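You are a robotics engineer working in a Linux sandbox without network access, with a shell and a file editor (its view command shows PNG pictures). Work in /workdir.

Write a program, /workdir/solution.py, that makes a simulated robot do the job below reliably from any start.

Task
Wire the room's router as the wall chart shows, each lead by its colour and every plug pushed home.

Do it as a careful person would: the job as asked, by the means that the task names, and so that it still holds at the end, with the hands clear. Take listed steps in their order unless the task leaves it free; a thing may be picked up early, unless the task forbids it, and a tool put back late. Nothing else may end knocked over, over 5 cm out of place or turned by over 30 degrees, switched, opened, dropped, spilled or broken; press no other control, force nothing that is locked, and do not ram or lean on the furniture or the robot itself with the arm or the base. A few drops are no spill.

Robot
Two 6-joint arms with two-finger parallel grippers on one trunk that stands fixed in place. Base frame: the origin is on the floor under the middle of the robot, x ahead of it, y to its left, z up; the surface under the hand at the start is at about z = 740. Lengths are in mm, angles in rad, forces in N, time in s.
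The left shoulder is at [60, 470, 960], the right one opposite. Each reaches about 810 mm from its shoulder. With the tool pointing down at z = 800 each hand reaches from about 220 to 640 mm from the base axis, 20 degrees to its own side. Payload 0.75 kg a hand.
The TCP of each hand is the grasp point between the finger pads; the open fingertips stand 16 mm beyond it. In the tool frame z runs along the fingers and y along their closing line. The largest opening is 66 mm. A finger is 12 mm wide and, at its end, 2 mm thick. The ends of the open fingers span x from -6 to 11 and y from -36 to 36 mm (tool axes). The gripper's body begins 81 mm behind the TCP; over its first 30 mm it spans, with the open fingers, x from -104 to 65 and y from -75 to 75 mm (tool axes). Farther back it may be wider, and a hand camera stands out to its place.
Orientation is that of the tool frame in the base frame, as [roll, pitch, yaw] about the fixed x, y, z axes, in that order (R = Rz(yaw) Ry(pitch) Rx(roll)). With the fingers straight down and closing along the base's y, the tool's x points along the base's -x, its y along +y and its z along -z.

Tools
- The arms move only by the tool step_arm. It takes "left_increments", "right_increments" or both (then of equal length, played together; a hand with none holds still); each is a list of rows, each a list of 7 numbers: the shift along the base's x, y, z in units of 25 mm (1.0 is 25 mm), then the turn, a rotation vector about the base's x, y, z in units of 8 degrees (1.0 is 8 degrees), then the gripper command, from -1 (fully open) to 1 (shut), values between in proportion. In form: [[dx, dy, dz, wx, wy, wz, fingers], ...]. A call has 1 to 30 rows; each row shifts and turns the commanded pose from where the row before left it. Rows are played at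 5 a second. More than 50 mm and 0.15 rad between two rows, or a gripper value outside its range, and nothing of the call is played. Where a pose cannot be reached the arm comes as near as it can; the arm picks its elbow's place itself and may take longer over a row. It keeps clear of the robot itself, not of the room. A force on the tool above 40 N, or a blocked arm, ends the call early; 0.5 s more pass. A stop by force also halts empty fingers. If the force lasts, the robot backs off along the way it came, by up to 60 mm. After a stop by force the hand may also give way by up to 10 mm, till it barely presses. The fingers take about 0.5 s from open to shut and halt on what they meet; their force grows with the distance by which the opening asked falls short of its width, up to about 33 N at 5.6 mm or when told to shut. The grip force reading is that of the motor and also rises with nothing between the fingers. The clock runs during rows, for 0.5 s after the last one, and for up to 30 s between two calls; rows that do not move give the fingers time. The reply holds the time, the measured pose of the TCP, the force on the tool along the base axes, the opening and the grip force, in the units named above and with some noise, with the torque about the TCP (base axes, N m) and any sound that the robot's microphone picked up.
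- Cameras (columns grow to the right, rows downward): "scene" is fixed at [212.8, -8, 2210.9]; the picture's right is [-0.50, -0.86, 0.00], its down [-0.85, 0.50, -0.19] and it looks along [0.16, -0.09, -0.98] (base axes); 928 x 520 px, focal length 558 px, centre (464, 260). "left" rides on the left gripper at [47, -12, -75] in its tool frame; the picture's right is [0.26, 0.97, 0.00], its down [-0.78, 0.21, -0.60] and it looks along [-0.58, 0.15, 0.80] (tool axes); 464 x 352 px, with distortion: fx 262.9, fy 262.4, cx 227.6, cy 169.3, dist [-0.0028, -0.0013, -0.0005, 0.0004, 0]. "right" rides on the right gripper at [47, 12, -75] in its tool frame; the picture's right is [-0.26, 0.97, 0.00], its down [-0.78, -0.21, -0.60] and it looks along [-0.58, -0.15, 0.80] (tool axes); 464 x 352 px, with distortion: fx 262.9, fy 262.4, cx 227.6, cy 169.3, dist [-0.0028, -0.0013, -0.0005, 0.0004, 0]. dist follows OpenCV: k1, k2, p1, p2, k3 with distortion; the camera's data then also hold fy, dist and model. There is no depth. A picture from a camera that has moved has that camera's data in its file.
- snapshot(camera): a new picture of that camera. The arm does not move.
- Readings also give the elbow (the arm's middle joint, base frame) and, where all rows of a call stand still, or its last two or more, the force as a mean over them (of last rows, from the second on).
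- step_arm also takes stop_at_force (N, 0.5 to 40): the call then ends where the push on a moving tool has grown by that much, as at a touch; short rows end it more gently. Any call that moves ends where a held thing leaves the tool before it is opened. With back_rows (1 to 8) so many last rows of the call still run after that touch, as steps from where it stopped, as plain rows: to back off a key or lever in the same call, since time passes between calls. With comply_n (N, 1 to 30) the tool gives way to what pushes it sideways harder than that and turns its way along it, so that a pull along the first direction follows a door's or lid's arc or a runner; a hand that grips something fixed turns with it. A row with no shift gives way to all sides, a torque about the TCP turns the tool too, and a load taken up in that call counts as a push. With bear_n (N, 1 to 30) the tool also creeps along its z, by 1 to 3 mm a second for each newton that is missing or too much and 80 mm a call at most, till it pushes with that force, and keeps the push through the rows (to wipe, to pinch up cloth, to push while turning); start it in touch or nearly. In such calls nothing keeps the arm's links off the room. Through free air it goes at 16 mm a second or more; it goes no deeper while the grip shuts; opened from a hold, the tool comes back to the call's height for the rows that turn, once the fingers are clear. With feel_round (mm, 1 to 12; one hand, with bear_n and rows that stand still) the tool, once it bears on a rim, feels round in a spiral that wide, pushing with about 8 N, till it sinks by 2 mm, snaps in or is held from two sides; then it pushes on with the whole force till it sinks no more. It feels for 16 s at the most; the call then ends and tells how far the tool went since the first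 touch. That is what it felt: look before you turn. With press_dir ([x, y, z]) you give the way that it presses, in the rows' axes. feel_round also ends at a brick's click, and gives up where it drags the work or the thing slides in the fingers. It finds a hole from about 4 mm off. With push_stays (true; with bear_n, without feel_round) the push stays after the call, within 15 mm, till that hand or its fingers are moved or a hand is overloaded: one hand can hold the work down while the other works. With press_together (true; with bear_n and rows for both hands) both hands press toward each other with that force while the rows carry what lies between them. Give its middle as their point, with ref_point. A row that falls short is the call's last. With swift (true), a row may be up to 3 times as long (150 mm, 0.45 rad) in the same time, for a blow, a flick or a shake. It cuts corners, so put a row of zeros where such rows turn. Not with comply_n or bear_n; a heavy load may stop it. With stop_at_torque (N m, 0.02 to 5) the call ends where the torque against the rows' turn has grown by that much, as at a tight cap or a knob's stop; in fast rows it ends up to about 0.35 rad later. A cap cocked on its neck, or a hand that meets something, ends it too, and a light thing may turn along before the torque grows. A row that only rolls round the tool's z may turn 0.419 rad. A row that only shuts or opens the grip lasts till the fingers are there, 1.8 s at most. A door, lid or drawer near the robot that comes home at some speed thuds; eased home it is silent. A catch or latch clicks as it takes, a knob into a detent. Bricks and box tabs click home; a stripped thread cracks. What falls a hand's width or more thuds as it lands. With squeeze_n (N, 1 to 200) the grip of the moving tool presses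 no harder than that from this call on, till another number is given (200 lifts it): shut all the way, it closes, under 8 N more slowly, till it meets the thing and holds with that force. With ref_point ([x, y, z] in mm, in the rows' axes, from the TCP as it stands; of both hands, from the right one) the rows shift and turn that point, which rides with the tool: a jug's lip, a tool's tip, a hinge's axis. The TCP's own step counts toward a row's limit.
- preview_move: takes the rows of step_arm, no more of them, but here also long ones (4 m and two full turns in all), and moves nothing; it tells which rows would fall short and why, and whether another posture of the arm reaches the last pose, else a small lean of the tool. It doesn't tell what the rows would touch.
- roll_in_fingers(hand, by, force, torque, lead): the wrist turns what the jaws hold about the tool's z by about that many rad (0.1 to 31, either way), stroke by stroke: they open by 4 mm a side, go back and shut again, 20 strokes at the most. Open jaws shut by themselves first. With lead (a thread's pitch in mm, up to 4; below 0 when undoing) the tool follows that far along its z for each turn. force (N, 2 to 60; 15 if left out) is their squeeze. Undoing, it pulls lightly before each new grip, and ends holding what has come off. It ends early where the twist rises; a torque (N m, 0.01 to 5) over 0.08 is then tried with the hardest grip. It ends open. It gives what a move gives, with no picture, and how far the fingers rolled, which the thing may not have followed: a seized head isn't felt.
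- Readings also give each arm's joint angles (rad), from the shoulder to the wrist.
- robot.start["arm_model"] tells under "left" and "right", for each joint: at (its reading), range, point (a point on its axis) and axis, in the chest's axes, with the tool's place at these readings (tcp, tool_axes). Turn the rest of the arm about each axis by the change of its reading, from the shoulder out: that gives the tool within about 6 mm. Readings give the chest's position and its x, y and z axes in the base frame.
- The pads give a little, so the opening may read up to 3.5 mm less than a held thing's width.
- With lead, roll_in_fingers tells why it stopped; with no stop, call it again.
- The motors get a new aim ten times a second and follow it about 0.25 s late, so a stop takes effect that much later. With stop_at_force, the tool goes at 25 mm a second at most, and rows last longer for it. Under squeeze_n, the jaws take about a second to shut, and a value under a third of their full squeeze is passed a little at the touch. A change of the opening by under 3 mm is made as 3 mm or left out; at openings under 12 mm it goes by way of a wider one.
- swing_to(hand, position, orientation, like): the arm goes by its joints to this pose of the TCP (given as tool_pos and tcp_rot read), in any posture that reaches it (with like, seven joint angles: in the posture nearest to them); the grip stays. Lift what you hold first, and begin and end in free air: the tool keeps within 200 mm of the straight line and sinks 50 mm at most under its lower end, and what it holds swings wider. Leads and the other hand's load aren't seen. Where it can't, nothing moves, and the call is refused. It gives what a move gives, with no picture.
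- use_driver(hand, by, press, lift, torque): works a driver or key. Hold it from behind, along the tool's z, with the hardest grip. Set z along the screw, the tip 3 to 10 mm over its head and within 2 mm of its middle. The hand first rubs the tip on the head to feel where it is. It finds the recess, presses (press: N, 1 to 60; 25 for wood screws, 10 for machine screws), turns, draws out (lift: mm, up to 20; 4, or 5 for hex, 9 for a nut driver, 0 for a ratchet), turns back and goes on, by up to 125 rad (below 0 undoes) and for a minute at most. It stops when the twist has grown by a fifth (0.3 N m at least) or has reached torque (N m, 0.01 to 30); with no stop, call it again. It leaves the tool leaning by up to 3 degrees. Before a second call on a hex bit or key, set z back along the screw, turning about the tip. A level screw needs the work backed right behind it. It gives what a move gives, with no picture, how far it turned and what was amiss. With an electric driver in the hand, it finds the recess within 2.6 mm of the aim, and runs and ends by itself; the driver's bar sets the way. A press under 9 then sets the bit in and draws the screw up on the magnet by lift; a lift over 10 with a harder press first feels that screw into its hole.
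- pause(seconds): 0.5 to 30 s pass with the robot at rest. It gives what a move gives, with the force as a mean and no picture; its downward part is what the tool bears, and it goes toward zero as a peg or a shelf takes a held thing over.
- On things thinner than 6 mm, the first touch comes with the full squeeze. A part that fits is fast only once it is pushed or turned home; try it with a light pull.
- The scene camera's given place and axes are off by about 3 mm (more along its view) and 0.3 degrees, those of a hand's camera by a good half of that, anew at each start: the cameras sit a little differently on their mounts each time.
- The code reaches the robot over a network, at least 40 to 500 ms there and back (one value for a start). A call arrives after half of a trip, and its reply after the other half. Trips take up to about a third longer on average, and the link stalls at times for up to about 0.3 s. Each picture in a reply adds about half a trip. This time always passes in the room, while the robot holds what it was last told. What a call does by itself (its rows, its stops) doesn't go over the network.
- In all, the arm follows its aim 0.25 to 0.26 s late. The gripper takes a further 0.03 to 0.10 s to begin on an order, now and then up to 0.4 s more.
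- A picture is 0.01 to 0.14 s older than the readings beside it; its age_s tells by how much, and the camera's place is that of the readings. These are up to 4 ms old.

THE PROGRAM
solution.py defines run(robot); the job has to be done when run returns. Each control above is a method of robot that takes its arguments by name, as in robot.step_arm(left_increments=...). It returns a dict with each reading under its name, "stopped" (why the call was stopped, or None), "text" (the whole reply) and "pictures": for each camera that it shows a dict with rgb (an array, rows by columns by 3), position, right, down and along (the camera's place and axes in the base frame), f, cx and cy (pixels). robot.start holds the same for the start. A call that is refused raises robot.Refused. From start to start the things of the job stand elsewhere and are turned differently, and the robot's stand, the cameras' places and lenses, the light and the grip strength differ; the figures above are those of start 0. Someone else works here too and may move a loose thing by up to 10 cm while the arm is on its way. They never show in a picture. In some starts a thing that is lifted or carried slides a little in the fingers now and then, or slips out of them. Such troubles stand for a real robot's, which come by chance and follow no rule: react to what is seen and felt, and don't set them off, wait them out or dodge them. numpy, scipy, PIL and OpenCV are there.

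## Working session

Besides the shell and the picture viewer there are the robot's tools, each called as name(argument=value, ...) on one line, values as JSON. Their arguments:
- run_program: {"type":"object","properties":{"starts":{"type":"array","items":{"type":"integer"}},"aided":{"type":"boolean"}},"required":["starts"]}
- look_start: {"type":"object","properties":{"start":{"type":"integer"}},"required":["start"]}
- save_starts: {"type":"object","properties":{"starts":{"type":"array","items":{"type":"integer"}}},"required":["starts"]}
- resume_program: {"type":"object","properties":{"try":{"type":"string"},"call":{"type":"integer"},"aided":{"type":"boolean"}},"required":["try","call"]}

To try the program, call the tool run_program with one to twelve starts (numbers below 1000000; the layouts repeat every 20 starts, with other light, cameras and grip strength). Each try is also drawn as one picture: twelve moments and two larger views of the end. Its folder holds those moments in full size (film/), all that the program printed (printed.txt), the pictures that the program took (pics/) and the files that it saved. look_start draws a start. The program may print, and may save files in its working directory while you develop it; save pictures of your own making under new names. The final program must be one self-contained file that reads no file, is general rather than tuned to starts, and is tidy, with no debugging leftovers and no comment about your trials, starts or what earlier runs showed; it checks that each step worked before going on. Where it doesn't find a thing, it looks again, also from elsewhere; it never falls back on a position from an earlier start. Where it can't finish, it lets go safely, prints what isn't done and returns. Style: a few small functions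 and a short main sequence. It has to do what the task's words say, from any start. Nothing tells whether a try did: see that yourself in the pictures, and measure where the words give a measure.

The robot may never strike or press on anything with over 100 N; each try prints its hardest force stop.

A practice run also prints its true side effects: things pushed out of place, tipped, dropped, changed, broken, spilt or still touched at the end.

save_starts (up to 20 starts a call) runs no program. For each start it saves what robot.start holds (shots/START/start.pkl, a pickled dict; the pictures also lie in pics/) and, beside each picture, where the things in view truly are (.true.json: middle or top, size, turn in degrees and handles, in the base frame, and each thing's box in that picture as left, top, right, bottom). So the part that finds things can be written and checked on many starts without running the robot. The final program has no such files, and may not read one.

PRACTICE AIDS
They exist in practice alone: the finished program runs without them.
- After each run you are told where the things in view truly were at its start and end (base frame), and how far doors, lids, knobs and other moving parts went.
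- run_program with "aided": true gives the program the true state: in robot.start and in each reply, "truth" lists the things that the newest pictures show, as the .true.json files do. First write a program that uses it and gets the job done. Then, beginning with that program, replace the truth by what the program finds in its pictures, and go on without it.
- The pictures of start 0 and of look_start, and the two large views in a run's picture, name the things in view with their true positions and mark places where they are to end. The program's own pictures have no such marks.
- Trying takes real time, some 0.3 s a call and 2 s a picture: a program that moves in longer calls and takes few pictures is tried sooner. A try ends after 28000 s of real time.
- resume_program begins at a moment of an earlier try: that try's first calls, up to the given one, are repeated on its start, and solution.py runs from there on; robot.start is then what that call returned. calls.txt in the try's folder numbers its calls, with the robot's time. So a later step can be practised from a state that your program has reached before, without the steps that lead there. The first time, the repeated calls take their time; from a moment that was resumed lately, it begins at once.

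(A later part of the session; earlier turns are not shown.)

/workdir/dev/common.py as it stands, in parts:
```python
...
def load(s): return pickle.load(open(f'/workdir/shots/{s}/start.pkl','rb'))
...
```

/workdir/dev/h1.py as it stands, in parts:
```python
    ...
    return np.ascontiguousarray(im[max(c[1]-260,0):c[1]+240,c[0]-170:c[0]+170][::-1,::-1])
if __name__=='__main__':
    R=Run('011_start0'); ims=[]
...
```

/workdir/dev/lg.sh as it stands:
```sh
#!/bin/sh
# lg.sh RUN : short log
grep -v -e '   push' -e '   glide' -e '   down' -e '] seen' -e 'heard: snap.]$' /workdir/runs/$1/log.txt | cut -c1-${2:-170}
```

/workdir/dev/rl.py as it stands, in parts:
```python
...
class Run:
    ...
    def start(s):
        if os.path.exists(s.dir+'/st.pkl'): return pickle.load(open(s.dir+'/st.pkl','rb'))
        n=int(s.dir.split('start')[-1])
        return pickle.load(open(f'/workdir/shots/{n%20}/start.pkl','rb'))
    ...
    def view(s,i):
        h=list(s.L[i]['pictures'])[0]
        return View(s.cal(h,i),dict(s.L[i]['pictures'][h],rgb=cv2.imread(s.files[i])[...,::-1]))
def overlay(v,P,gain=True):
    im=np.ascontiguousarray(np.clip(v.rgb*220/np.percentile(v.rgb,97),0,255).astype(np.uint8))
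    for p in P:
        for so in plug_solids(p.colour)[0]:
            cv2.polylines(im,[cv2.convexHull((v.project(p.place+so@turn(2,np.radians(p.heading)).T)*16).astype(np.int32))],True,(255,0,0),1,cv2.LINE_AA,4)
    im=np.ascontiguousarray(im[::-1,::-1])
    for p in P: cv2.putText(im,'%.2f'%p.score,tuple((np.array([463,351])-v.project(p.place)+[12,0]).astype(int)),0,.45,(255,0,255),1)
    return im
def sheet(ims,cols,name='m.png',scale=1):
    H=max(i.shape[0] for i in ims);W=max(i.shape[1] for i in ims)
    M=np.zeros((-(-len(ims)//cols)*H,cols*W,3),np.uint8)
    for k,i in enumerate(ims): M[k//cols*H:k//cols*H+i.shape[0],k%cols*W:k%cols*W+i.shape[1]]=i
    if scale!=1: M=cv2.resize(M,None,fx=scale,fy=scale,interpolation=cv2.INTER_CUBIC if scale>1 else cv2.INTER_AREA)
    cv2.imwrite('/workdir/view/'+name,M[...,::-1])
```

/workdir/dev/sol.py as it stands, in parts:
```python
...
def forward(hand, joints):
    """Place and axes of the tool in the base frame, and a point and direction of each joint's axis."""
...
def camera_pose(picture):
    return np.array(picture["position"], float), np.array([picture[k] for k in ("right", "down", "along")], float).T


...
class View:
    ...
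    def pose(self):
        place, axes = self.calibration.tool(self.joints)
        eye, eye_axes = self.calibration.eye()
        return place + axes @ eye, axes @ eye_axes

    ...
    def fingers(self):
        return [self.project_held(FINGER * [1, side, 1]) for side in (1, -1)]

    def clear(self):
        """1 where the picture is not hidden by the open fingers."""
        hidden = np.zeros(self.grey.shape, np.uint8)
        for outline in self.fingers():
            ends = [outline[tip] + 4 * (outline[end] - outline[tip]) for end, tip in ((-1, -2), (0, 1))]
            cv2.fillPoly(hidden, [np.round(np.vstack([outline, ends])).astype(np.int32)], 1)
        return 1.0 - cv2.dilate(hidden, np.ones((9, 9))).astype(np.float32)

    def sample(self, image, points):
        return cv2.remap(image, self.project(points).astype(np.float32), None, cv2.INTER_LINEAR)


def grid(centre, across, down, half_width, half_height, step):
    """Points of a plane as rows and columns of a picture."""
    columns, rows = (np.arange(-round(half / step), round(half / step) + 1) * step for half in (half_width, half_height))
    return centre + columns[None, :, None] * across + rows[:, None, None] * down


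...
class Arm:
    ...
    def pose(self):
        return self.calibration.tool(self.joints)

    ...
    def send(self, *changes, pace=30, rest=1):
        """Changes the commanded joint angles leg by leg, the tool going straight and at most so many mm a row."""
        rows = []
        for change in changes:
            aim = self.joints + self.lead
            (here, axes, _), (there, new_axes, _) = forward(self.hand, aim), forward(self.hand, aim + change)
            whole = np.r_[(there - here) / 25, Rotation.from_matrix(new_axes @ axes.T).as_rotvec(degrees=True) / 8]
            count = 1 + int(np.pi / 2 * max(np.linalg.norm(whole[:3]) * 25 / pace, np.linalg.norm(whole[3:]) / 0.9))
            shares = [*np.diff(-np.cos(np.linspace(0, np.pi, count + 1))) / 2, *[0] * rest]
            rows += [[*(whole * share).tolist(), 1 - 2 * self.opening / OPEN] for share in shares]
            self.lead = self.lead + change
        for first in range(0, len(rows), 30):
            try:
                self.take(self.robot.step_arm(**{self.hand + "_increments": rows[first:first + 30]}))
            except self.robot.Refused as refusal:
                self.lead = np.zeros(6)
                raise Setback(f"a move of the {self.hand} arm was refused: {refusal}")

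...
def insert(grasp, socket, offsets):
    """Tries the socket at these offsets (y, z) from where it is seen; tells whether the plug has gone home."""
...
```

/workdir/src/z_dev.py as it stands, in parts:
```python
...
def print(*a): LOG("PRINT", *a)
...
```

run_program(starts=[3,0,7,9], aided=true)

```text
start 3: the program ran to its end; ended at 3536 s after 2001 calls; force stops 4, the hardest at 40 N; side effects: net black lead a is still touched; picture: runs/014_start3/film.png
truly, at the start (base frame, mm): blue lead middle [297.0, -202.0, 743.0]; blue plug middle [429.0, -162.0, 747.0], turned -99.0 degrees; blue plug middle [410.0, -280.0, 747.0], turned -99.0 degrees; black lead middle [264.0, -23.0, 743.0]; black plug middle [378.0, 52.0, 747.0], turned -83.0 degrees; black plug middle [392.0, -67.0, 747.0], turned -83.0 degrees; green lead middle [355.0, 359.0, 743.0]; green plug middle [492.0, 354.0, 747.0], turned -118.0 degrees; green plug middle [436.0, 248.0, 747.0], turned -118.0 degrees; yellow lead middle [300.0, -422.0, 743.0]; yellow plug middle [403.0, -331.0, 747.0], turned -75.0 degrees; yellow plug middle [435.0, -447.0, 747.0], turned -75.0 degrees
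truly, at the end (base frame, mm): blue lead middle [340.0, 41.0, 748.0]; blue plug middle [375.0, 172.0, 747.0], turned -53.0 degrees; blue plug middle [511.0, 19.0, 768.0], turned -90.0 degrees; black lead middle [404.0, 213.0, 747.0]; black plug middle [501.0, 150.0, 771.0], turned -167.0 degrees; black plug middle [398.0, 76.0, 747.0], turned -157.0 degrees; green lead middle [392.0, -189.0, 752.0]; green plug middle [511.0, -93.0, 767.0], turned -90.0 degrees; green plug middle [510.0, -280.0, 768.0], turned -90.0 degrees; yellow lead middle [405.0, -287.0, 752.0]; yellow plug middle [511.0, -150.0, 768.0], turned -90.0 degrees; yellow plug middle [511.0, -425.0, 768.0], turned -90.0 degrees
snaps 5 pokes 66 plans 32 prints 20 exc 1 calls 2001

start 0: the program ran to its end; ended at 2474 s after 1650 calls; force stops 0; side effects: none; picture: runs/014_start0/film.png
truly, at the start (base frame, mm): blue lead middle [310.0, -274.0, 744.0]; blue plug middle [447.0, -223.0, 747.0], turned -88.0 degrees; blue plug middle [419.0, -339.0, 747.0], turned -92.0 degrees; black lead middle [329.0, -70.0, 743.0]; black plug middle [457.0, -27.0, 747.0], turned -98.0 degrees; black plug middle [441.0, -146.0, 747.0], turned -98.0 degrees; green lead middle [362.0, 180.0, 743.0]; green plug middle [492.0, 225.0, 747.0], turned -97.0 degrees; green plug middle [478.0, 106.0, 747.0], turned -97.0 degrees; yellow lead middle [282.0, -398.0, 744.0]; yellow plug middle [405.0, -387.0, 747.0], turned -116.0 degrees; yellow plug middle [388.0, -503.0, 747.0], turned -115.0 degrees
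truly, at the end (base frame, mm): blue lead middle [455.0, -6.0, 768.0]; blue plug middle [511.0, 179.0, 768.0], turned -89.0 degrees; blue plug middle [511.0, -82.0, 768.0], turned -89.0 degrees; black lead middle [393.0, -43.0, 750.0]; black plug middle [510.0, 50.0, 768.0], turned -90.0 degrees; black plug middle [510.0, -137.0, 768.0], turned -91.0 degrees; green lead middle [392.0, -286.0, 754.0]; green plug middle [511.0, -193.0, 768.0], turned -90.0 degrees; green plug middle [511.0, -380.0, 768.0], turned -91.0 degrees; yellow lead middle [452.0, -323.0, 761.0]; yellow plug middle [492.0, -137.0, 753.0], turned -81.0 degrees; yellow plug middle [511.0, -524.0, 768.0], turned -92.0 degrees
snaps 8 pokes 8 plans 31 prints 19 exc 0 calls 1650

start 7: the program ran to its end; ended at 3308 s after 2001 calls; force stops 4, the hardest at 40 N; side effects: none; picture: runs/014_start7/film.png
truly, at the start (base frame, mm): blue lead middle [295.0, -171.0, 743.0]; blue plug middle [407.0, -92.0, 747.0], turned -81.0 degrees; blue plug middle [426.0, -210.0, 747.0], turned -81.0 degrees; black lead middle [311.0, 43.0, 744.0]; black plug middle [418.0, 119.0, 747.0], turned -84.0 degrees; black plug middle [444.0, 1.0, 747.0], turned -83.0 degrees; green lead middle [266.0, 156.0, 743.0]; green plug middle [403.0, 167.0, 747.0], turned -112.0 degrees; green plug middle [356.0, 52.0, 747.0], turned -111.0 degrees; yellow lead middle [359.0, -446.0, 743.0]; yellow plug middle [454.0, -347.0, 747.0], turned -70.0 degrees; yellow plug middle [495.0, -459.0, 747.0], turned -70.0 degrees
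truly, at the end (base frame, mm): blue lead middle [407.0, 133.0, 752.0]; blue plug middle [512.0, 280.0, 768.0], turned -90.0 degrees; blue plug middle [511.0, 19.0, 768.0], turned -89.0 degrees; black lead middle [432.0, 49.0, 762.0]; black plug middle [370.0, 205.0, 749.0], turned -176.0 degrees; green lead middle [432.0, -130.0, 757.0]; green plug middle [511.0, -93.0, 768.0], turned -90.0 degrees; green plug middle [511.0, -280.0, 768.0], turned -90.0 degrees; yellow lead middle [405.0, -287.0, 751.0]; yellow plug middle [511.0, -149.0, 768.0], turned -90.0 degrees; yellow plug middle [511.0, -425.0, 768.0], turned -91.0 degrees
snaps 7 pokes 39 plans 38 prints 23 exc 1 calls 2001

start 9: the program ran to its end; ended at 3855 s after 2001 calls; force stops 16, the hardest at 42 N; side effects: none; picture: runs/014_start9/film.png
truly, at the start (base frame, mm): blue lead middle [295.0, -191.0, 744.0]; blue plug middle [384.0, -87.0, 747.0], turned -66.0 degrees; blue plug middle [433.0, -197.0, 747.0], turned -67.0 degrees; black lead middle [345.0, -24.0, 743.0]; black plug middle [411.0, 92.0, 747.0], turned -54.0 degrees; black plug middle [481.0, -5.0, 747.0], turned -54.0 degrees; green lead middle [285.0, 279.0, 743.0]; green plug middle [421.0, 265.0, 747.0], turned -121.0 degrees; green plug middle [359.0, 163.0, 747.0], turned -121.0 degrees; yellow lead middle [380.0, -219.0, 743.0]; yellow plug middle [515.0, -196.0, 747.0], turned -106.0 degrees; yellow plug middle [481.0, -312.0, 747.0], turned -106.0 degrees
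truly, at the end (base frame, mm): blue lead middle [402.0, 151.0, 754.0]; blue plug middle [512.0, 280.0, 768.0], turned -90.0 degrees; blue plug middle [511.0, 19.0, 768.0], turned -90.0 degrees; black lead middle [371.0, 79.0, 750.0]; black plug middle [510.0, 150.0, 768.0], turned -90.0 degrees; black plug middle [444.0, -30.0, 751.0], turned -116.0 degrees; green lead middle [392.0, -186.0, 753.0]; green plug middle [511.0, -93.0, 768.0], turned -90.0 degrees; green plug middle [511.0, -280.0, 768.0], turned -90.0 degrees; yellow lead middle [405.0, -287.0, 752.0]; yellow plug middle [511.0, -149.0, 768.0], turned -90.0 degrees; yellow plug middle [511.0, -425.0, 768.0], turned -90.0 degrees
snaps 7 pokes 38 plans 44 prints 36 exc 1 calls 2001
```

```bash
cd /workdir; dev/lg.sh 014_start3 150 | head -70
```

```text
[9 13] left [522.8 -63.5 740.4] [ 0.  -0.2  0.2  0.4  1.4 -1. ] [-1.1 -1.   2.8]
[19 27] right [524.7 -63.3 739.4] [-0.5 -0.2  0.2  2.3  0.3  2.2] [-2.7  0.2  1. ]
[36 47] WALK green (285, 410)
[40 62] WALK black (-10, 216)
[49 80] PLAN black left [-146.6  116.5] 8 -3 20 -> [Socket(device='power supply', word='DC', y=215)]
[51 84] watch [-8.5 -1.6  0. ] -1.5 0.74 0.9
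[56 92] took 12.5 [-2.2  0.  14.8]
[56 92] askew 0.0 [-65. 215.   7.]
[61 100] held [9.2 0.1 0. ] 0.47 label [ 0.  0. -0.]
[66 107] poke (0, -0.3) [ 1.2 -4.1  7.8]
[68 114] pushed 21 [ 2.1 -2.2 -1.1] [-5.8  1.5  1.1] []
[73 119] held [2.3 0.3 0. ] 0.51 label [ 0.  -0.2 -0.1]
[78 125] poke (0, -1.9) [2.5 0.1 0. ]
[82 141] pushed 27 [ 6.9  2.1 -6. ] [-3.9  1.   0.4] []
[87 147] held [-0.1  0.5  0. ] 0.49 label [ 0.  -0.3 -0.1]
[92 153] poke (0, 1.3) [ 2.5  0.4 -0. ]
[96 169] pushed 27 [32.7  9.1  1.4] [-0.4  1.3  3.3] []
[104 184] PRINT the fingers are 2.9 mm apart, so the black plug is not between them
[113 195] seat power supply DC 15 [-4. -4.  0.] 0.0 [-8.6 -7.   0. ] 12 0.26
[139 234] PLAN black left [-65.2 178.8] -70 -3 20 -> [Socket(device='power supply', word='DC', y=215)]
[142 240] watch [-0.6 -0.7  0. ] -9.0 0.78 0.83
[147 248] took 12.5 [-0.5 -0.  13.2]
[147 248] askew 0.0 [-65. 215.   7.]
[152 258] held [2.7 0.6 0. ] 0.43 label [0.  0.1 0.3]
[157 264] poke (0, -0.3) [ 3.7 -1.4  5.8]
[161 280] pushed 27 [ 9.  -1.2 -8. ] [-6.6  0.5 -0.8] []
[166 286] held [9.9 2.6 0. ] 0.37 label [0.  0.  0.1]
[171 292] poke (0, -1.9) [ 2.2 -0.4 -0.9]
[175 308] pushed 27 [33.2  3.8 -0.5] [-9.3  4.4  4.7] []
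[180 315] held [14.  -7.2  0. ] 0.0 label [ 0.  -0.1  0.1]
[180 315] PRINT the black plug does not sit well between the fingers
[189 329] seat power supply DC 15 [-3.4  3.6  0. ] 0.02 [-8.3 -7.6  0. ] 15 0.28
[213 365] PLAN black left [-87.4 180.1] -72 -3 20 -> [Socket(device='power supply', word='DC', y=215)]
[216 371] watch [-0.1 -1.2  0. ] -6.0 0.77 0.78
[221 379] took 12.5 [ 2.4 -0.  14.4]
[221 379] askew 0.0 [-65. 215.   7.]
[226 388] held [5.8 1.3 0. ] 0.47 label [ 0.   0.3 -0. ]
[231 394] poke (0, -0.3) [ 4.3 -1.1  7.7]
[235 411] pushed 27 [11.3 -0.6 -8. ] [-2.  -0.7 -0.5] []
[240 417] held [7.7 2.1 0. ] 0.37 label [ 0.  -0.1 -0.1]
[245 424] poke (0, -1.9) [-0.2 -0.4 -1.3]
[249 440] pushed 27 [31.8  6.9 -1.9] [-4.8  2.8  3.6] []
[254 446] held [14.  -7.2  0. ] 0.0 label [ 0.  -0.1  0.1]
[254 446] PRINT the black plug does not sit well between the fingers
[263 461] seat power supply DC 15 [-2.  4.  0.] 0.0 [-9.3 -8.1  0. ] 15 0.3
[287 497] PLAN black left [-62.3 178.5] -70 -3 20 -> [Socket(device='power supply', word='DC', y=215)]
[290 503] watch [-0.7 -1.3  0. ] -7.5 0.76 0.78
[295 511] took 12.5 [-3.1  0.  13.2]
[295 511] askew 0.0 [-65. 215.   7.]
[300 522] held [4.4 0.8 0. ] 0.47 label [ 0.  -0.   0.1]
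[305 528] poke (0, -0.3) [ 3.8 -2.   7.1]
[309 544] pushed 27 [10.9 -0.2 -7.1] [-4.6 -0.9  0.2] []
[314 550] held [7. 2. 0.] 0.45 label [0.  0.1 0. ]
[319 556] poke (0, -1.9) [ 2.5 -0.1 -0.4]
[323 569] TEXT ['stopped in row 8 (left hand): the force on the tool passed its limit at 40 N (the readings are from after the stop); the commanded po
[323 569] PRINT the left arm was stopped: stopped in row 8 (left hand): the force on the tool passed its limit at 40 N (the readings are from after th
[332 584] seat power supply DC 15 [-4.  -3.5  0. ] 0.0 [-12.6  -6.6   0. ] 18 0.25
[356 620] PLAN black left [-77.5 191. ] -68 -3 20 -> [Socket(device='power supply', word='DC', y=215)]
[358 625] watch [-0.1 -1.9  0. ] -6.0 0.77 0.75
[363 633] took 12.5 [-3.1 -0.  12. ]
[363 633] askew 0.0 [-65. 215.   7.]
[368 643] held [3.5 0.6 0. ] 0.46 label [ 0.  -0.2  0.2]
[373 649] poke (0, -0.3) [ 5.4 -0.5  6.8]
[377 665] pushed 27 [24.8  8.5 -3.4] [ 3.2 -0.9  2.8] []
[382 671] held [14.  -5.2  0. ] 0.0 label [ 0.  -0.3  0. ]
[382 671] PRINT the black plug does not sit well between the fingers
[391 685] seat power supply DC 15 [-4.  2.  0.] 0.0 [-9.5 -5.6  0. ] 18 0.23
[415 720] PLAN black left [-61.8 164.3] -80 -3 20 -> [Socket(device='power supply', word='DC', y=215)]
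[417 725] watch [-0.6 -1.4  0. ] -7.5 0.75 0.76
[422 733] took 12.5 [-2.4 -0.  11.9]
```

```bash
cd /workdir; dev/lg.sh 014_start0 170 | grep -v -e watch -e took -e askew | head -90
```

```text
[10 14] left [ 523.9 -163.7  738.5] [ 0.   0.2 -0.2  0.6  1.6  1.5] [ 0.9 -0.4  1.3]
[19 27] right [ 515.  -163.2  738. ] [ 0.2 -0.1  0.3  0.7  2.7 -3.2] [ 1.3  0.1 -1.1]
[36 48] WALK green (285, 410)
[42 68] WALK black (-10, 216)
[52 88] PLAN black left [-67.6 138.1] -8 -3 20 -> [Socket(device='power supply', word='DC', y=215)]
[64 106] held [ 1.3 -0.7  0. ] 0.52 label [ 0.  -0.4  0.3]
[69 112] poke (0, -0.3) [ 1.8 -0.5 -0.6]
[77 129] seat power supply DC 15 [ 0.4 -0.1  0. ] 0.51 [0.5 1.  0. ] 3 0.55
[83 138] PLAN black right [-82.6  19.8] -22 -3 20 -> [Socket(device='router', word='DC', y=28)]
[96 160] held [ 1.7 -0.5  0. ] 0.7 label [ 0.  -0.2  0.1]
[101 166] poke (0, -0.3) [2.2 0.  0. ]
[109 181] seat router DC 15 [ 0.4 -0.   0. ] 0.85 [ 0.4 -0.   0. ] 0 0.85
[109 181] WALK blue (-10, 216)
[119 194] PLAN blue right [-80.2 -59.2] 0 -3 20 -> [([-90. , 137.5,   7. ]), 29.504184375107286]
[144 233] PLAN blue right [ -99.8 -181.9] -24 -3 20 -> [Socket(device='router', word='NET', y=84)]
[157 258] held [ 1.9 -0.6  0. ] 0.81 label [0.  0.1 0.1]
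[162 265] poke (0, -0.3) [ 0.9  0.4 -0.9]
[170 281] seat router NET 15 [-0.7 -0.5  0. ] 0.9 [-0.7 -0.5  0. ] 0 0.9
[174 284] WALK yellow (-395, 410)
[182 297] PLAN yellow right [ -90.3 -123.3] -80 -3 20 -> [Socket(device='router', word='TV', y=-84)]
[195 322] held [-1.8 -0.8  0. ] 0.77 label [ 0.  -0.6 -0.1]
[200 328] poke (0, -0.3) [2.1 0.5 0.2]
[208 342] seat router TV 15 [-0.7 -0.7  0. ] 0.81 [-0.7 -0.7  0. ] 0 0.8
[216 351] PLAN yellow right [-161.  -234.5] -62 -3 15 -> [Socket(device='TV receiver', word='TV', y=-360)]
[228 372] held [-1.  -0.8  0. ] 0.73 label [ 0.  -0.4 -0. ]
[233 378] poke (0, -0.3) [ 2.1  0.1 -0.3]
[241 391] seat TV receiver TV 15 [-0.1 -0.3  0. ] 0.62 [ 0.1 -0.3  0. ] 0 0.6
[241 391] WALK green (-395, 410)
[256 415] PLAN green left [-49.1 270.5] -8 -3 25 -> [([-70. , 107.5,   7. ]), -24.4478601783514]
[283 458] PLAN green left [-31.7 382.6] 28 -3 20 -> [([-150. ,  157.5,    7. ]), -30.0]
[311 507] PLAN green right [-84.5 128.1] -4 -3 20 -> [([ -90. , -152.5,    7. ]), -30.0]
[337 552] PLAN green right [-139.2  179.1] 50 -8 20 -> [Socket(device='router', word='AP', y=-28)]
[351 583] held [ 0.4 -0.7  0. ] 0.83 label [ 0.  -0.3  0. ]
[356 589] poke (0, -0.3) [ 1.2  0.1 -0.4]
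[365 608] seat router AP 15 [-1.  -0.5  0. ] 0.85 [-1.  -0.5  0. ] 0 0.84
[371 615] PLAN green right [ -87.6 -153.2] -24 -3 15 -> [Socket(device='access point', word='AP', y=-215)]
[383 634] held [ 0.8 -0.7  0. ] 0.87 label [ 0.  -0.3 -0.1]
[388 640] poke (0, -0.3) [2.1 0.1 0.6]
[396 653] seat access point AP 15 [-0.7 -0.6  0. ] 0.88 [-0.7 -0.6  0. ] 0 0.88
[396 653] WALK black (-395, 410)
[396 653] WALK blue (-395, 410)
[405 668] PLAN blue right [-120.6   99.7] 62 -8 20 -> [([-150. ,  267.5,    7. ]), 25.17599779844284]
[448 738] PLAN blue left [-186.7  236.1] 62 -3 20 -> [Socket(device='data outlet', word='NET', y=345)]
[458 760] TEXT ['heard: pop']
[461 764] held [-0.9  0.3  0. ] 0.72 label [0.  0.2 0.3]
[466 770] poke (0, -0.3) [ 2.7 -0.3  0.7]
[475 789] seat data outlet NET 15 [-0.5 -2.2  0. ] 0.66 [-0.5 -2.   0. ] 3 0.79
[484 814] pushed 27 [28.8  0.1 -0.7] [-7.1  1.7  6.5] []
[490 822] seat data outlet NET 15 [-0.4 -0.8  0. ] 0.77 [-0.4 -0.5  0. ] 3 0.77
[493 830] seat router NET 15 [-0.9 -0.6  0. ] 0.9 [-1.  -0.6  0. ] 0 0.9
[495 832] seat router AP 15 [-0.5 -0.2  0. ] 0.83 [-0.5 -0.2  0. ] 0 0.82
[497 836] seat access point AP 15 [-0.9 -0.3  0. ] 0.86 [-0.9 -0.3  0. ] 0 0.86
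[500 843] seat power supply DC 15 [ 0.5 -1.6  0. ] 0.45 [-6.1 -3.   0. ] -3 0.48
[503 851] seat router DC 15 [0.7 0.7 0. ] 0.7 [0.7 0.1 0. ] -3 0.72
[505 853] seat router TV 15 [2.5 2.5 0. ] 0.0 [4.  1.5 0. ] 9 0.0
[507 858] seat TV receiver TV 15 [-0.9  3.2  0. ] 0.41 [-2.1  2.3  0. ] -12 0.54
[516 878] pushed 27 [30.3  0.8 -0.3] [-14.5   1.6   9.8] []
[573 960] PLAN yellow right [-31.2  23.6] 18 -3 20 -> [Socket(device='router', word='TV', y=-84)]
[576 969] PRINT the yellow plug is no longer where it was
[638 1052] PLAN yellow right [-31.1  23.9] 18 -3 20 -> [Socket(device='router', word='TV', y=-84)]
[640 1057] PRINT the yellow plug is no longer where it was
[699 1135] PLAN yellow right [-31.   23.6] 16 -3 20 -> [Socket(device='router', word='TV', y=-84)]
[702 1144] PRINT the yellow plug is no longer where it was
[764 1229] PLAN yellow right [-30.6  23.4] 16 -3 20 -> [Socket(device='router', word='TV', y=-84)]
[766 1233] PRINT the yellow plug is no longer where it was
[828 1318] PLAN yellow right [-31.5  23.9] 18 -3 20 -> [Socket(device='router', word='TV', y=-84)]
[830 1322] PRINT the yellow plug is no longer where it was
[889 1402] PLAN yellow right [-30.7  23.1] 16 -3 20 -> [Socket(device='router', word='TV', y=-84)]
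[892 1411] PRINT the yellow plug is no longer where it was
[954 1495] PLAN yellow right [-30.3  23.3] 16 -3 20 -> [Socket(device='router', word='TV', y=-84)]
[956 1499] PRINT the yellow plug is no longer where it was
[1015 1577] PLAN yellow right [-30.4  23.3] 16 -3 20 -> [Socket(device='router', word='TV', y=-84)]
[1018 1586] PRINT the yellow plug is no longer where it was
[1077 1664] PLAN yellow right [-31.1  23.9] 18 -3 20 -> [Socket(device='router', word='TV', y=-84)]
[1080 1673] PRINT the yellow plug is no longer where it was
[1142 1758] PLAN yellow right [-30.2  22.9] 16 -3 20 -> [Socket(device='router', word='TV', y=-84)]
[1144 1762] PRINT the yellow plug is no longer where it was
[1203 1840] PLAN yellow right [-31.5  23.8] 18 -3 20 -> [Socket(device='router', word='TV', y=-84)]
[1206 1849] PRINT the yellow plug is no longer where it was
[1268 1933] PLAN yellow right [-30.2  23.1] 16 -3 20 -> [Socket(device='router', word='TV', y=-84)]
[1270 1938] PRINT the yellow plug is no longer where it was
[1329 2016] PLAN yellow right [-31.3  24.1] 18 -3 20 -> [Socket(device='router', word='TV', y=-84)]
[1332 2026] PRINT the yellow plug is no longer where it was
[1391 2105] PLAN yellow right [-30.9  24. ] 18 -3 20 -> [Socket(device='router', word='TV', y=-84)]
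[1394 2114] PRINT the yellow plug is no longer where it was
[1453 2192] PLAN yellow right [-30.8  23.3] 16 -3 20 -> [Socket(device='router', word='TV', y=-84)]
[1457 2202] PRINT the yellow plug is no longer where it was
[1519 2287] PLAN yellow right [-30.8  23.4] 16 -3 20 -> [Socket(device='router', word='TV', y=-84)]
[1521 2292] PRINT the yellow plug is no longer where it was
[1583 2376] PLAN yellow right [-30.5  23.2] 16 -3 20 -> [Socket(device='router', word='TV', y=-84)]
```

```bash
cd /workdir; awk -F'[][ ]' '($2>=475 && $2<=485) || ($2>=507 && $2<=517)' runs/014_start0/log.txt | cut -c1-150; awk -F'[][ ]' '($2>=61 && $2<=97)' runs/014_start3/log.txt | cut -c1-150; grep -h -B5 '] pushed' runs/014_start0/log.txt | grep -e '  push' | head -24
```

```text
[475 789] seat data outlet NET 15 [-0.5 -2.2  0. ] 0.66 [-0.5 -2.   0. ] 3 0.79
[476 792]    down 26 [-1.1 -0.4 -4.1] [-4.7  3.9  1.6]
[477 793]    down 12 [-0.8 -1.3 -1.2] [-3.6  3.1  2.4]
[478 795]    down 4 [-0.7 -1.9  1.1] [-5.   4.2  1.3]
[479 796]    down 0 [-0.   0.4  1.5] [ 1.5 -0.8  2.3]
[480 798] took 15.0 [-2.6 -0.  12. ]
[481 801]    push 14 [28.5 -0.2 -0.1] [-5.3  2.   4. ]
[482 805]    push 21 [28.7  0.  -0.3] [-9.7  3.   6.6]
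[483 809]    push 24 [28.8  0.1 -0.5] [-6.1  1.5  6.7]
[484 814]    push 27 [28.8  0.1 -0.7] [-7.1  1.7  6.5]
[484 814] pushed 27 [28.8  0.1 -0.7] [-7.1  1.7  6.5] []
[507 858] seat TV receiver TV 15 [-0.9  3.2  0. ] 0.41 [-2.1  2.3  0. ] -12 0.54
[508 860]    down 26 [ 1.2 -2.  -0.7] [-4.4  0.3  1.9]
[509 861]    down 12 [-0.1 -0.2  0.3] [-4.8 -0.3  1.7]
[510 863]    down 4 [-0.8  0.3 -0.4] [-4.6 -0.3  2.2]
[511 864]    down 0 [-2.9  0.9 -0.3] [-2.8  0.   2.2]
[512 866] took 15.0 [ 1.2 -0.  13.9]
[513 869]    push 14 [29.2  1.   0.1] [-7.7  1.3  1.4]
[514 872]    push 21 [30.   1.1  0.2] [-11.5   1.6   4.7]
[515 875]    push 24 [30.3  0.9 -0. ] [-13.3   0.6   9.1]
[516 878]    push 27 [30.3  0.8 -0.3] [-14.5   1.6   9.8]
[516 878] pushed 27 [30.3  0.8 -0.3] [-14.5   1.6   9.8] []
[61 100] held [9.2 0.1 0. ] 0.47 label [ 0.  0. -0.]
[63 103]    glide [-2.  -0.7  1.6] [-0.4  0.4 -1.9]
[64 105]    glide [ 0.4 -2.8  6.4] [-2.   2.2 -0.6]
[65 106]    glide [ 0.6 -1.7  8.3] [-3.1  2.7  0.4]
[66 107]    glide [-2.  -3.6  7.4] [-4.8  5.1  1.3]
[66 107] poke (0, -0.3) [ 1.2 -4.1  7.8]
[67 110]    push 14 [ 1.7 -3.4  1.8] [-6.5  2.5  3.3]
[68 114]    push 21 [ 2.1 -2.2 -1.1] [-5.8  1.5  1.1]
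[68 114] pushed 21 [ 2.1 -2.2 -1.1] [-5.8  1.5  1.1] []
[73 119] held [2.3 0.3 0. ] 0.51 label [ 0.  -0.2 -0.1]
[75 122]    glide [ 0.9 -0.8  0.6] [-4.1  4.   0.1]
[76 123]    glide [ 0.7 -1.6  0.5] [-3.9  3.5  1. ]
[77 124]    glide [ 0.2 -1.7  0.2] [-4.   3.9  0.7]
[78 125]    glide [-0.5  0.1  0.2] [-4.1  4.5  1.7]
[78 125] poke (0, -1.9) [2.5 0.1 0. ]
[79 128]    push 14 [ 4.5  2.1 -0.4] [-3.2  0.5  1.9]
[80 132]    push 21 [ 5.9  1.9 -4.3] [-5.3  1.8  1.2]
[81 136]    push 24 [ 6.7  1.9 -5.7] [-4.4  0.6  0. ]
[82 141]    push 27 [ 6.9  2.1 -6. ] [-3.9  1.   0.4]
[82 141] pushed 27 [ 6.9  2.1 -6. ] [-3.9  1.   0.4] []
[87 147] held [-0.1  0.5  0. ] 0.49 label [ 0.  -0.3 -0.1]
[89 149]    glide [-0.4 -0.9 -0.3] [-4.3  4.   1.6]
[90 150]    glide [-0.4 -0.7  0.1] [-3.3  3.6  0.5]
[91 152]    glide [-0.4 -0.3 -0.6] [-3.7  3.7  1.7]
[92 153]    glide [-0.4  0.2  0. ] [-3.1  2.5  1.4]
[92 153] poke (0, 1.3) [ 2.5  0.4 -0. ]
[93 156]    push 14 [7.  3.5 0.4] [-3.8  0.2  1.3]
[94 160]    push 21 [ 9.8  3.6 -3.9] [-3.2 -0.3  1.5]
[95 164]    push 24 [21.5  8.4  1.2] [0.6 0.5 1.4]
[96 169]    push 27 [32.7  9.1  1.4] [-0.4  1.3  3.3]
[96 169] pushed 27 [32.7  9.1  1.4] [-0.4  1.3  3.3] []
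[70 116]    push 14 [ 5.8 -0.4 -0.7] [-0.5 -3.3  2.7]
[71 121]    push 21 [10.8 -0.3 -0.3] [-3.1  0.3 -0.2]
[102 169]    push 14 [ 6.  -0.1  0.2] [-6.  -1.9  2.9]
[103 173]    push 21 [11.  -0.1  0.2] [0.  2.9 2.9]
[163 268]    push 14 [ 6.6 -0.8 -0.3] [-4.2 -1.4  0.8]
[164 273]    push 21 [13.3 -0.8 -0.4] [-1.   0.2  4.6]
[201 331]    push 14 [ 6.7 -0.1  0.2] [-4.8 -0.7  4. ]
[202 335]    push 21 [13.  -0.2  0.4] [0.1 1.9 2.8]
[234 380]    push 14 [ 7.  -0.1 -0.2] [-4.9  0.4  5.7]
[235 383]    push 21 [12.   0.  -0.6] [-3.   0.3  6.3]
[357 592]    push 14 [ 6.5 -0.6  0.7] [-2.2  0.2  2.2]
[358 596]    push 21 [ 9.  -0.7  1. ] [-8.8 -3.2  3.6]
[359 600]    push 24 [13.2 -0.7  1.1] [-2.2  1.   6.5]
[389 642]    push 14 [ 7.8 -0.4  0.8] [-1.9 -0.1  0. ]
[390 645]    push 21 [13.4 -0.3  0.6] [-3.4 -1.1  0.3]
[467 774]    push 14 [ 7.3  0.4 -1.2] [-0.9 -2.2  0.2]
[468 777]    push 21 [10.9  0.2 -1.4] [-3.4 -0.1  3.4]
[469 782]    push 24 [15.3  0.4 -1.3] [ 0.2 -3.2  1.9]
[481 801]    push 14 [28.5 -0.2 -0.1] [-5.3  2.   4. ]
[482 805]    push 21 [28.7  0.  -0.3] [-9.7  3.   6.6]
[483 809]    push 24 [28.8  0.1 -0.5] [-6.1  1.5  6.7]
[484 814]    push 27 [28.8  0.1 -0.7] [-7.1  1.7  6.5]
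[513 869]    push 14 [29.2  1.   0.1] [-7.7  1.3  1.4]
[514 872]    push 21 [30.   1.1  0.2] [-11.5   1.6   4.7]
```

```bash
cd /workdir; cat > dev/pics.py <<'E'
# pics.py RUN cols scale i1 i2 ... : sheet of the snapshots nearest to these calls
import sys; sys.path.insert(0,'dev')
from rl import *
R=Run(sys.argv[1]); ims=[]
for a in sys.argv[4:]:
    i=min(R.files,key=lambda k:abs(k+1-int(a))); im=overlay(R.view(i),[])
    cv2.putText(im,str(i+1),(5,20),0,.6,(255,255,0),2); ims.append(im)
sheet(ims,int(sys.argv[2]),scale=float(sys.argv[3]))
E
python dev/pics.py 014_start0 3 1 113 143 178 208 401 444; ls runs/014_start0/film
```

```text
00_0s.png
01_64s.png
02_144s.png
03_229s.png
04_358s.png
05_548s.png
06_843s.png
07_1042s.png
08_1285s.png
09_1582s.png
10_2162s.png
11_2474s.png
```

View /workdir/view/m.png

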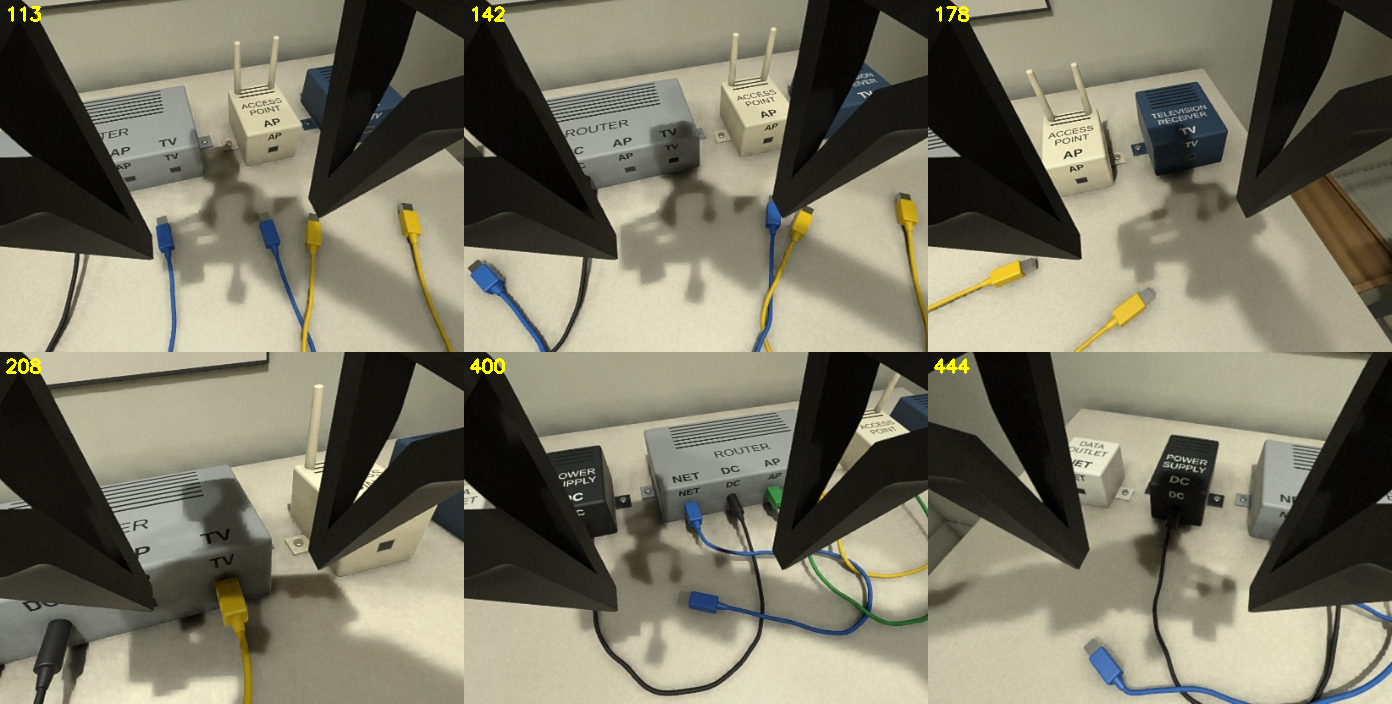

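```bash
cd /workdir; cat > dev/film.py <<'E'
# film.py RUN cols k1 k2 .. : crops of the film frames
import sys,glob; sys.path.insert(0,'dev')
from rl import *
F=sorted(glob.glob(f'runs/{sys.argv[1]}/film/*.png')); ims=[]
for k in sys.argv[3:]:
    im=cv2.imread(F[int(k)])[...,::-1].copy(); cv2.putText(im,F[int(k)].split('/')[-1][:-4],(5,20),0,.6,(255,255,0),2); ims.append(im)
print(ims[0].shape)
sheet(ims,int(sys.argv[2]))
E
python dev/film.py 014_start0 2 0 3 4 5
```

```text
(400, 640, 3)
```

View /workdir/view/m.png

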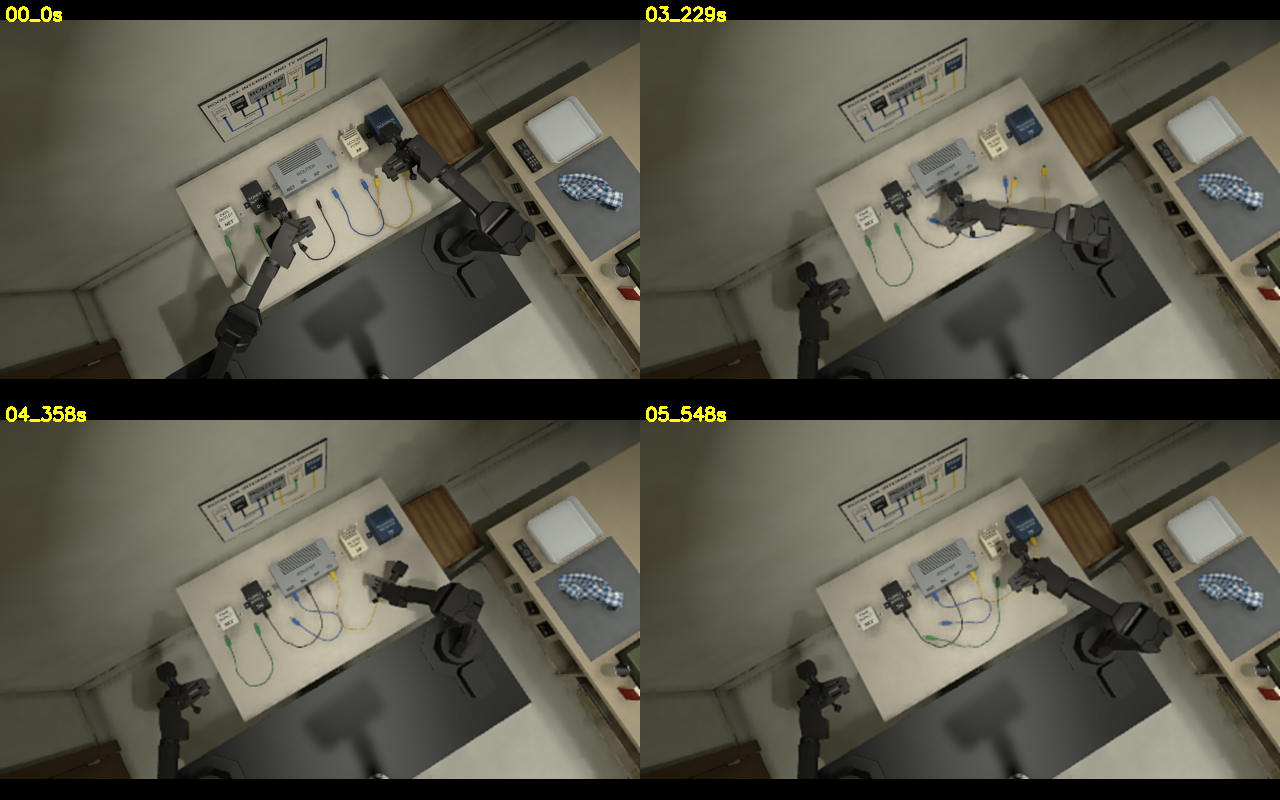

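```bash
cd /workdir; cat > dev/top.py <<'E'
# top.py RUN cols a:b a:b ... : top-down mosaic of the open-hand pictures between calls a and b
import sys; sys.path.insert(0,'dev')
from rl import *
def mosaic(R,a,b,step=1.0):
    G=grid(np.array([-130,10,3.0]),-Y,-X,450,170,step); tot=np.zeros(G.shape,np.float32); w=np.zeros(G.shape[:2],np.float32)
    for i in R.files:
        if not a<=i+1<=b: continue
        h=list(R.L[i]['pictures'])[0]; j=i
        while R.L[j]['call'][0]!='step_arm': j-=1
        if R.L[j][h+'_width']<60: continue
        v=R.view(i); m=v.sample(v.clear(),G); e=v.pose()[0]; m=(m>.99)/(np.linalg.norm(G-e,axis=2)/200)**12
        tot+=v.sample(v.rgb/v.calibration.white*190,G)*m[...,None]; w+=m
    im=np.ascontiguousarray(np.clip(tot/np.maximum(w,1e-9)[...,None],0,255).astype(np.uint8)); cv2.putText(im,f'{a}-{b}',(5,20),0,.6,(255,0,0),2); return im
if __name__=='__main__':
    R=Run(sys.argv[1]); sheet([mosaic(R,*map(int,s.split(':'))) for s in sys.argv[3:]],int(sys.argv[2]))
E
python dev/top.py 014_start0 1 19:36 171:184 209:218 397:406
```

```text
(no output)
```

View /workdir/view/m.png

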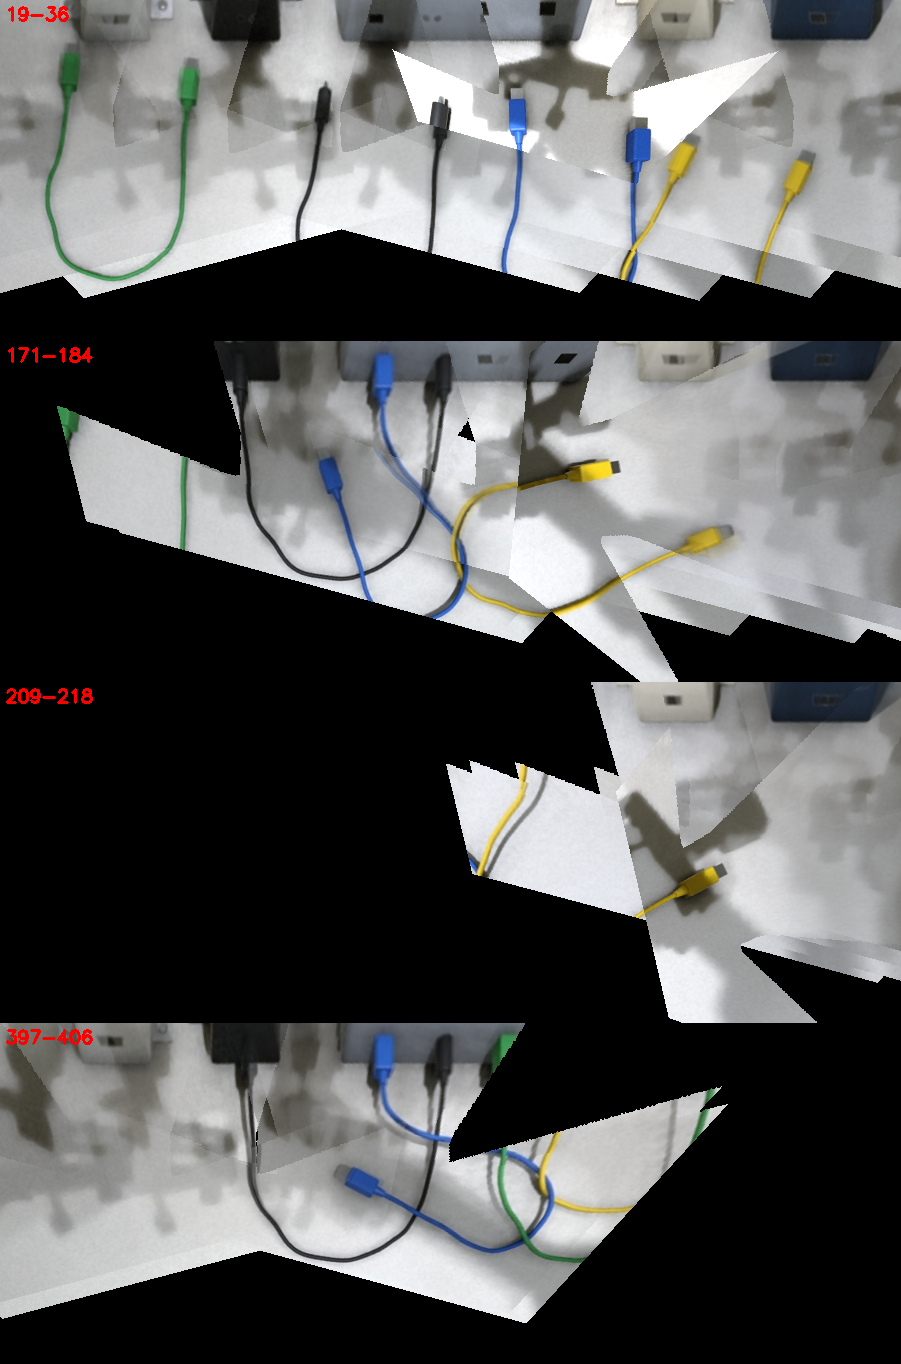

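```bash
cd /workdir
cat > dev/scn.py <<'E'
import sys; sys.path.insert(0,'dev')
from rl import *
Y0=[-165,35,-65,-65,35,-15,35,-65,-65,-65,-15,35,35,-65,-65,-65,-165,-15,-65,-165]
ims=[]
for n in range(20):
    p=pickle.load(open(f'shots/{n}/start.pkl','rb'))['pictures']['scene']; e,A=camera_pose(p)
    G=grid(np.array([385,Y0[n]+10,743.]),-Y,-X,460,170,2.0); r=(G-e)@A; px=(r[...,:2]/r[...,2:]*p['f']+[p['cx'],p['cy']]).astype(np.float32)
    im=cv2.remap(np.asarray(p['rgb']),px,None,cv2.INTER_CUBIC); im=np.ascontiguousarray(np.clip(im*210./np.median(im,axis=(0,1)),0,255).astype(np.uint8)); cv2.putText(im,str(n),(3,160),0,.6,(255,0,0),2); ims.append(im)
sheet(ims,3)
E
python dev/scn.py
```

```text
(no output)
```

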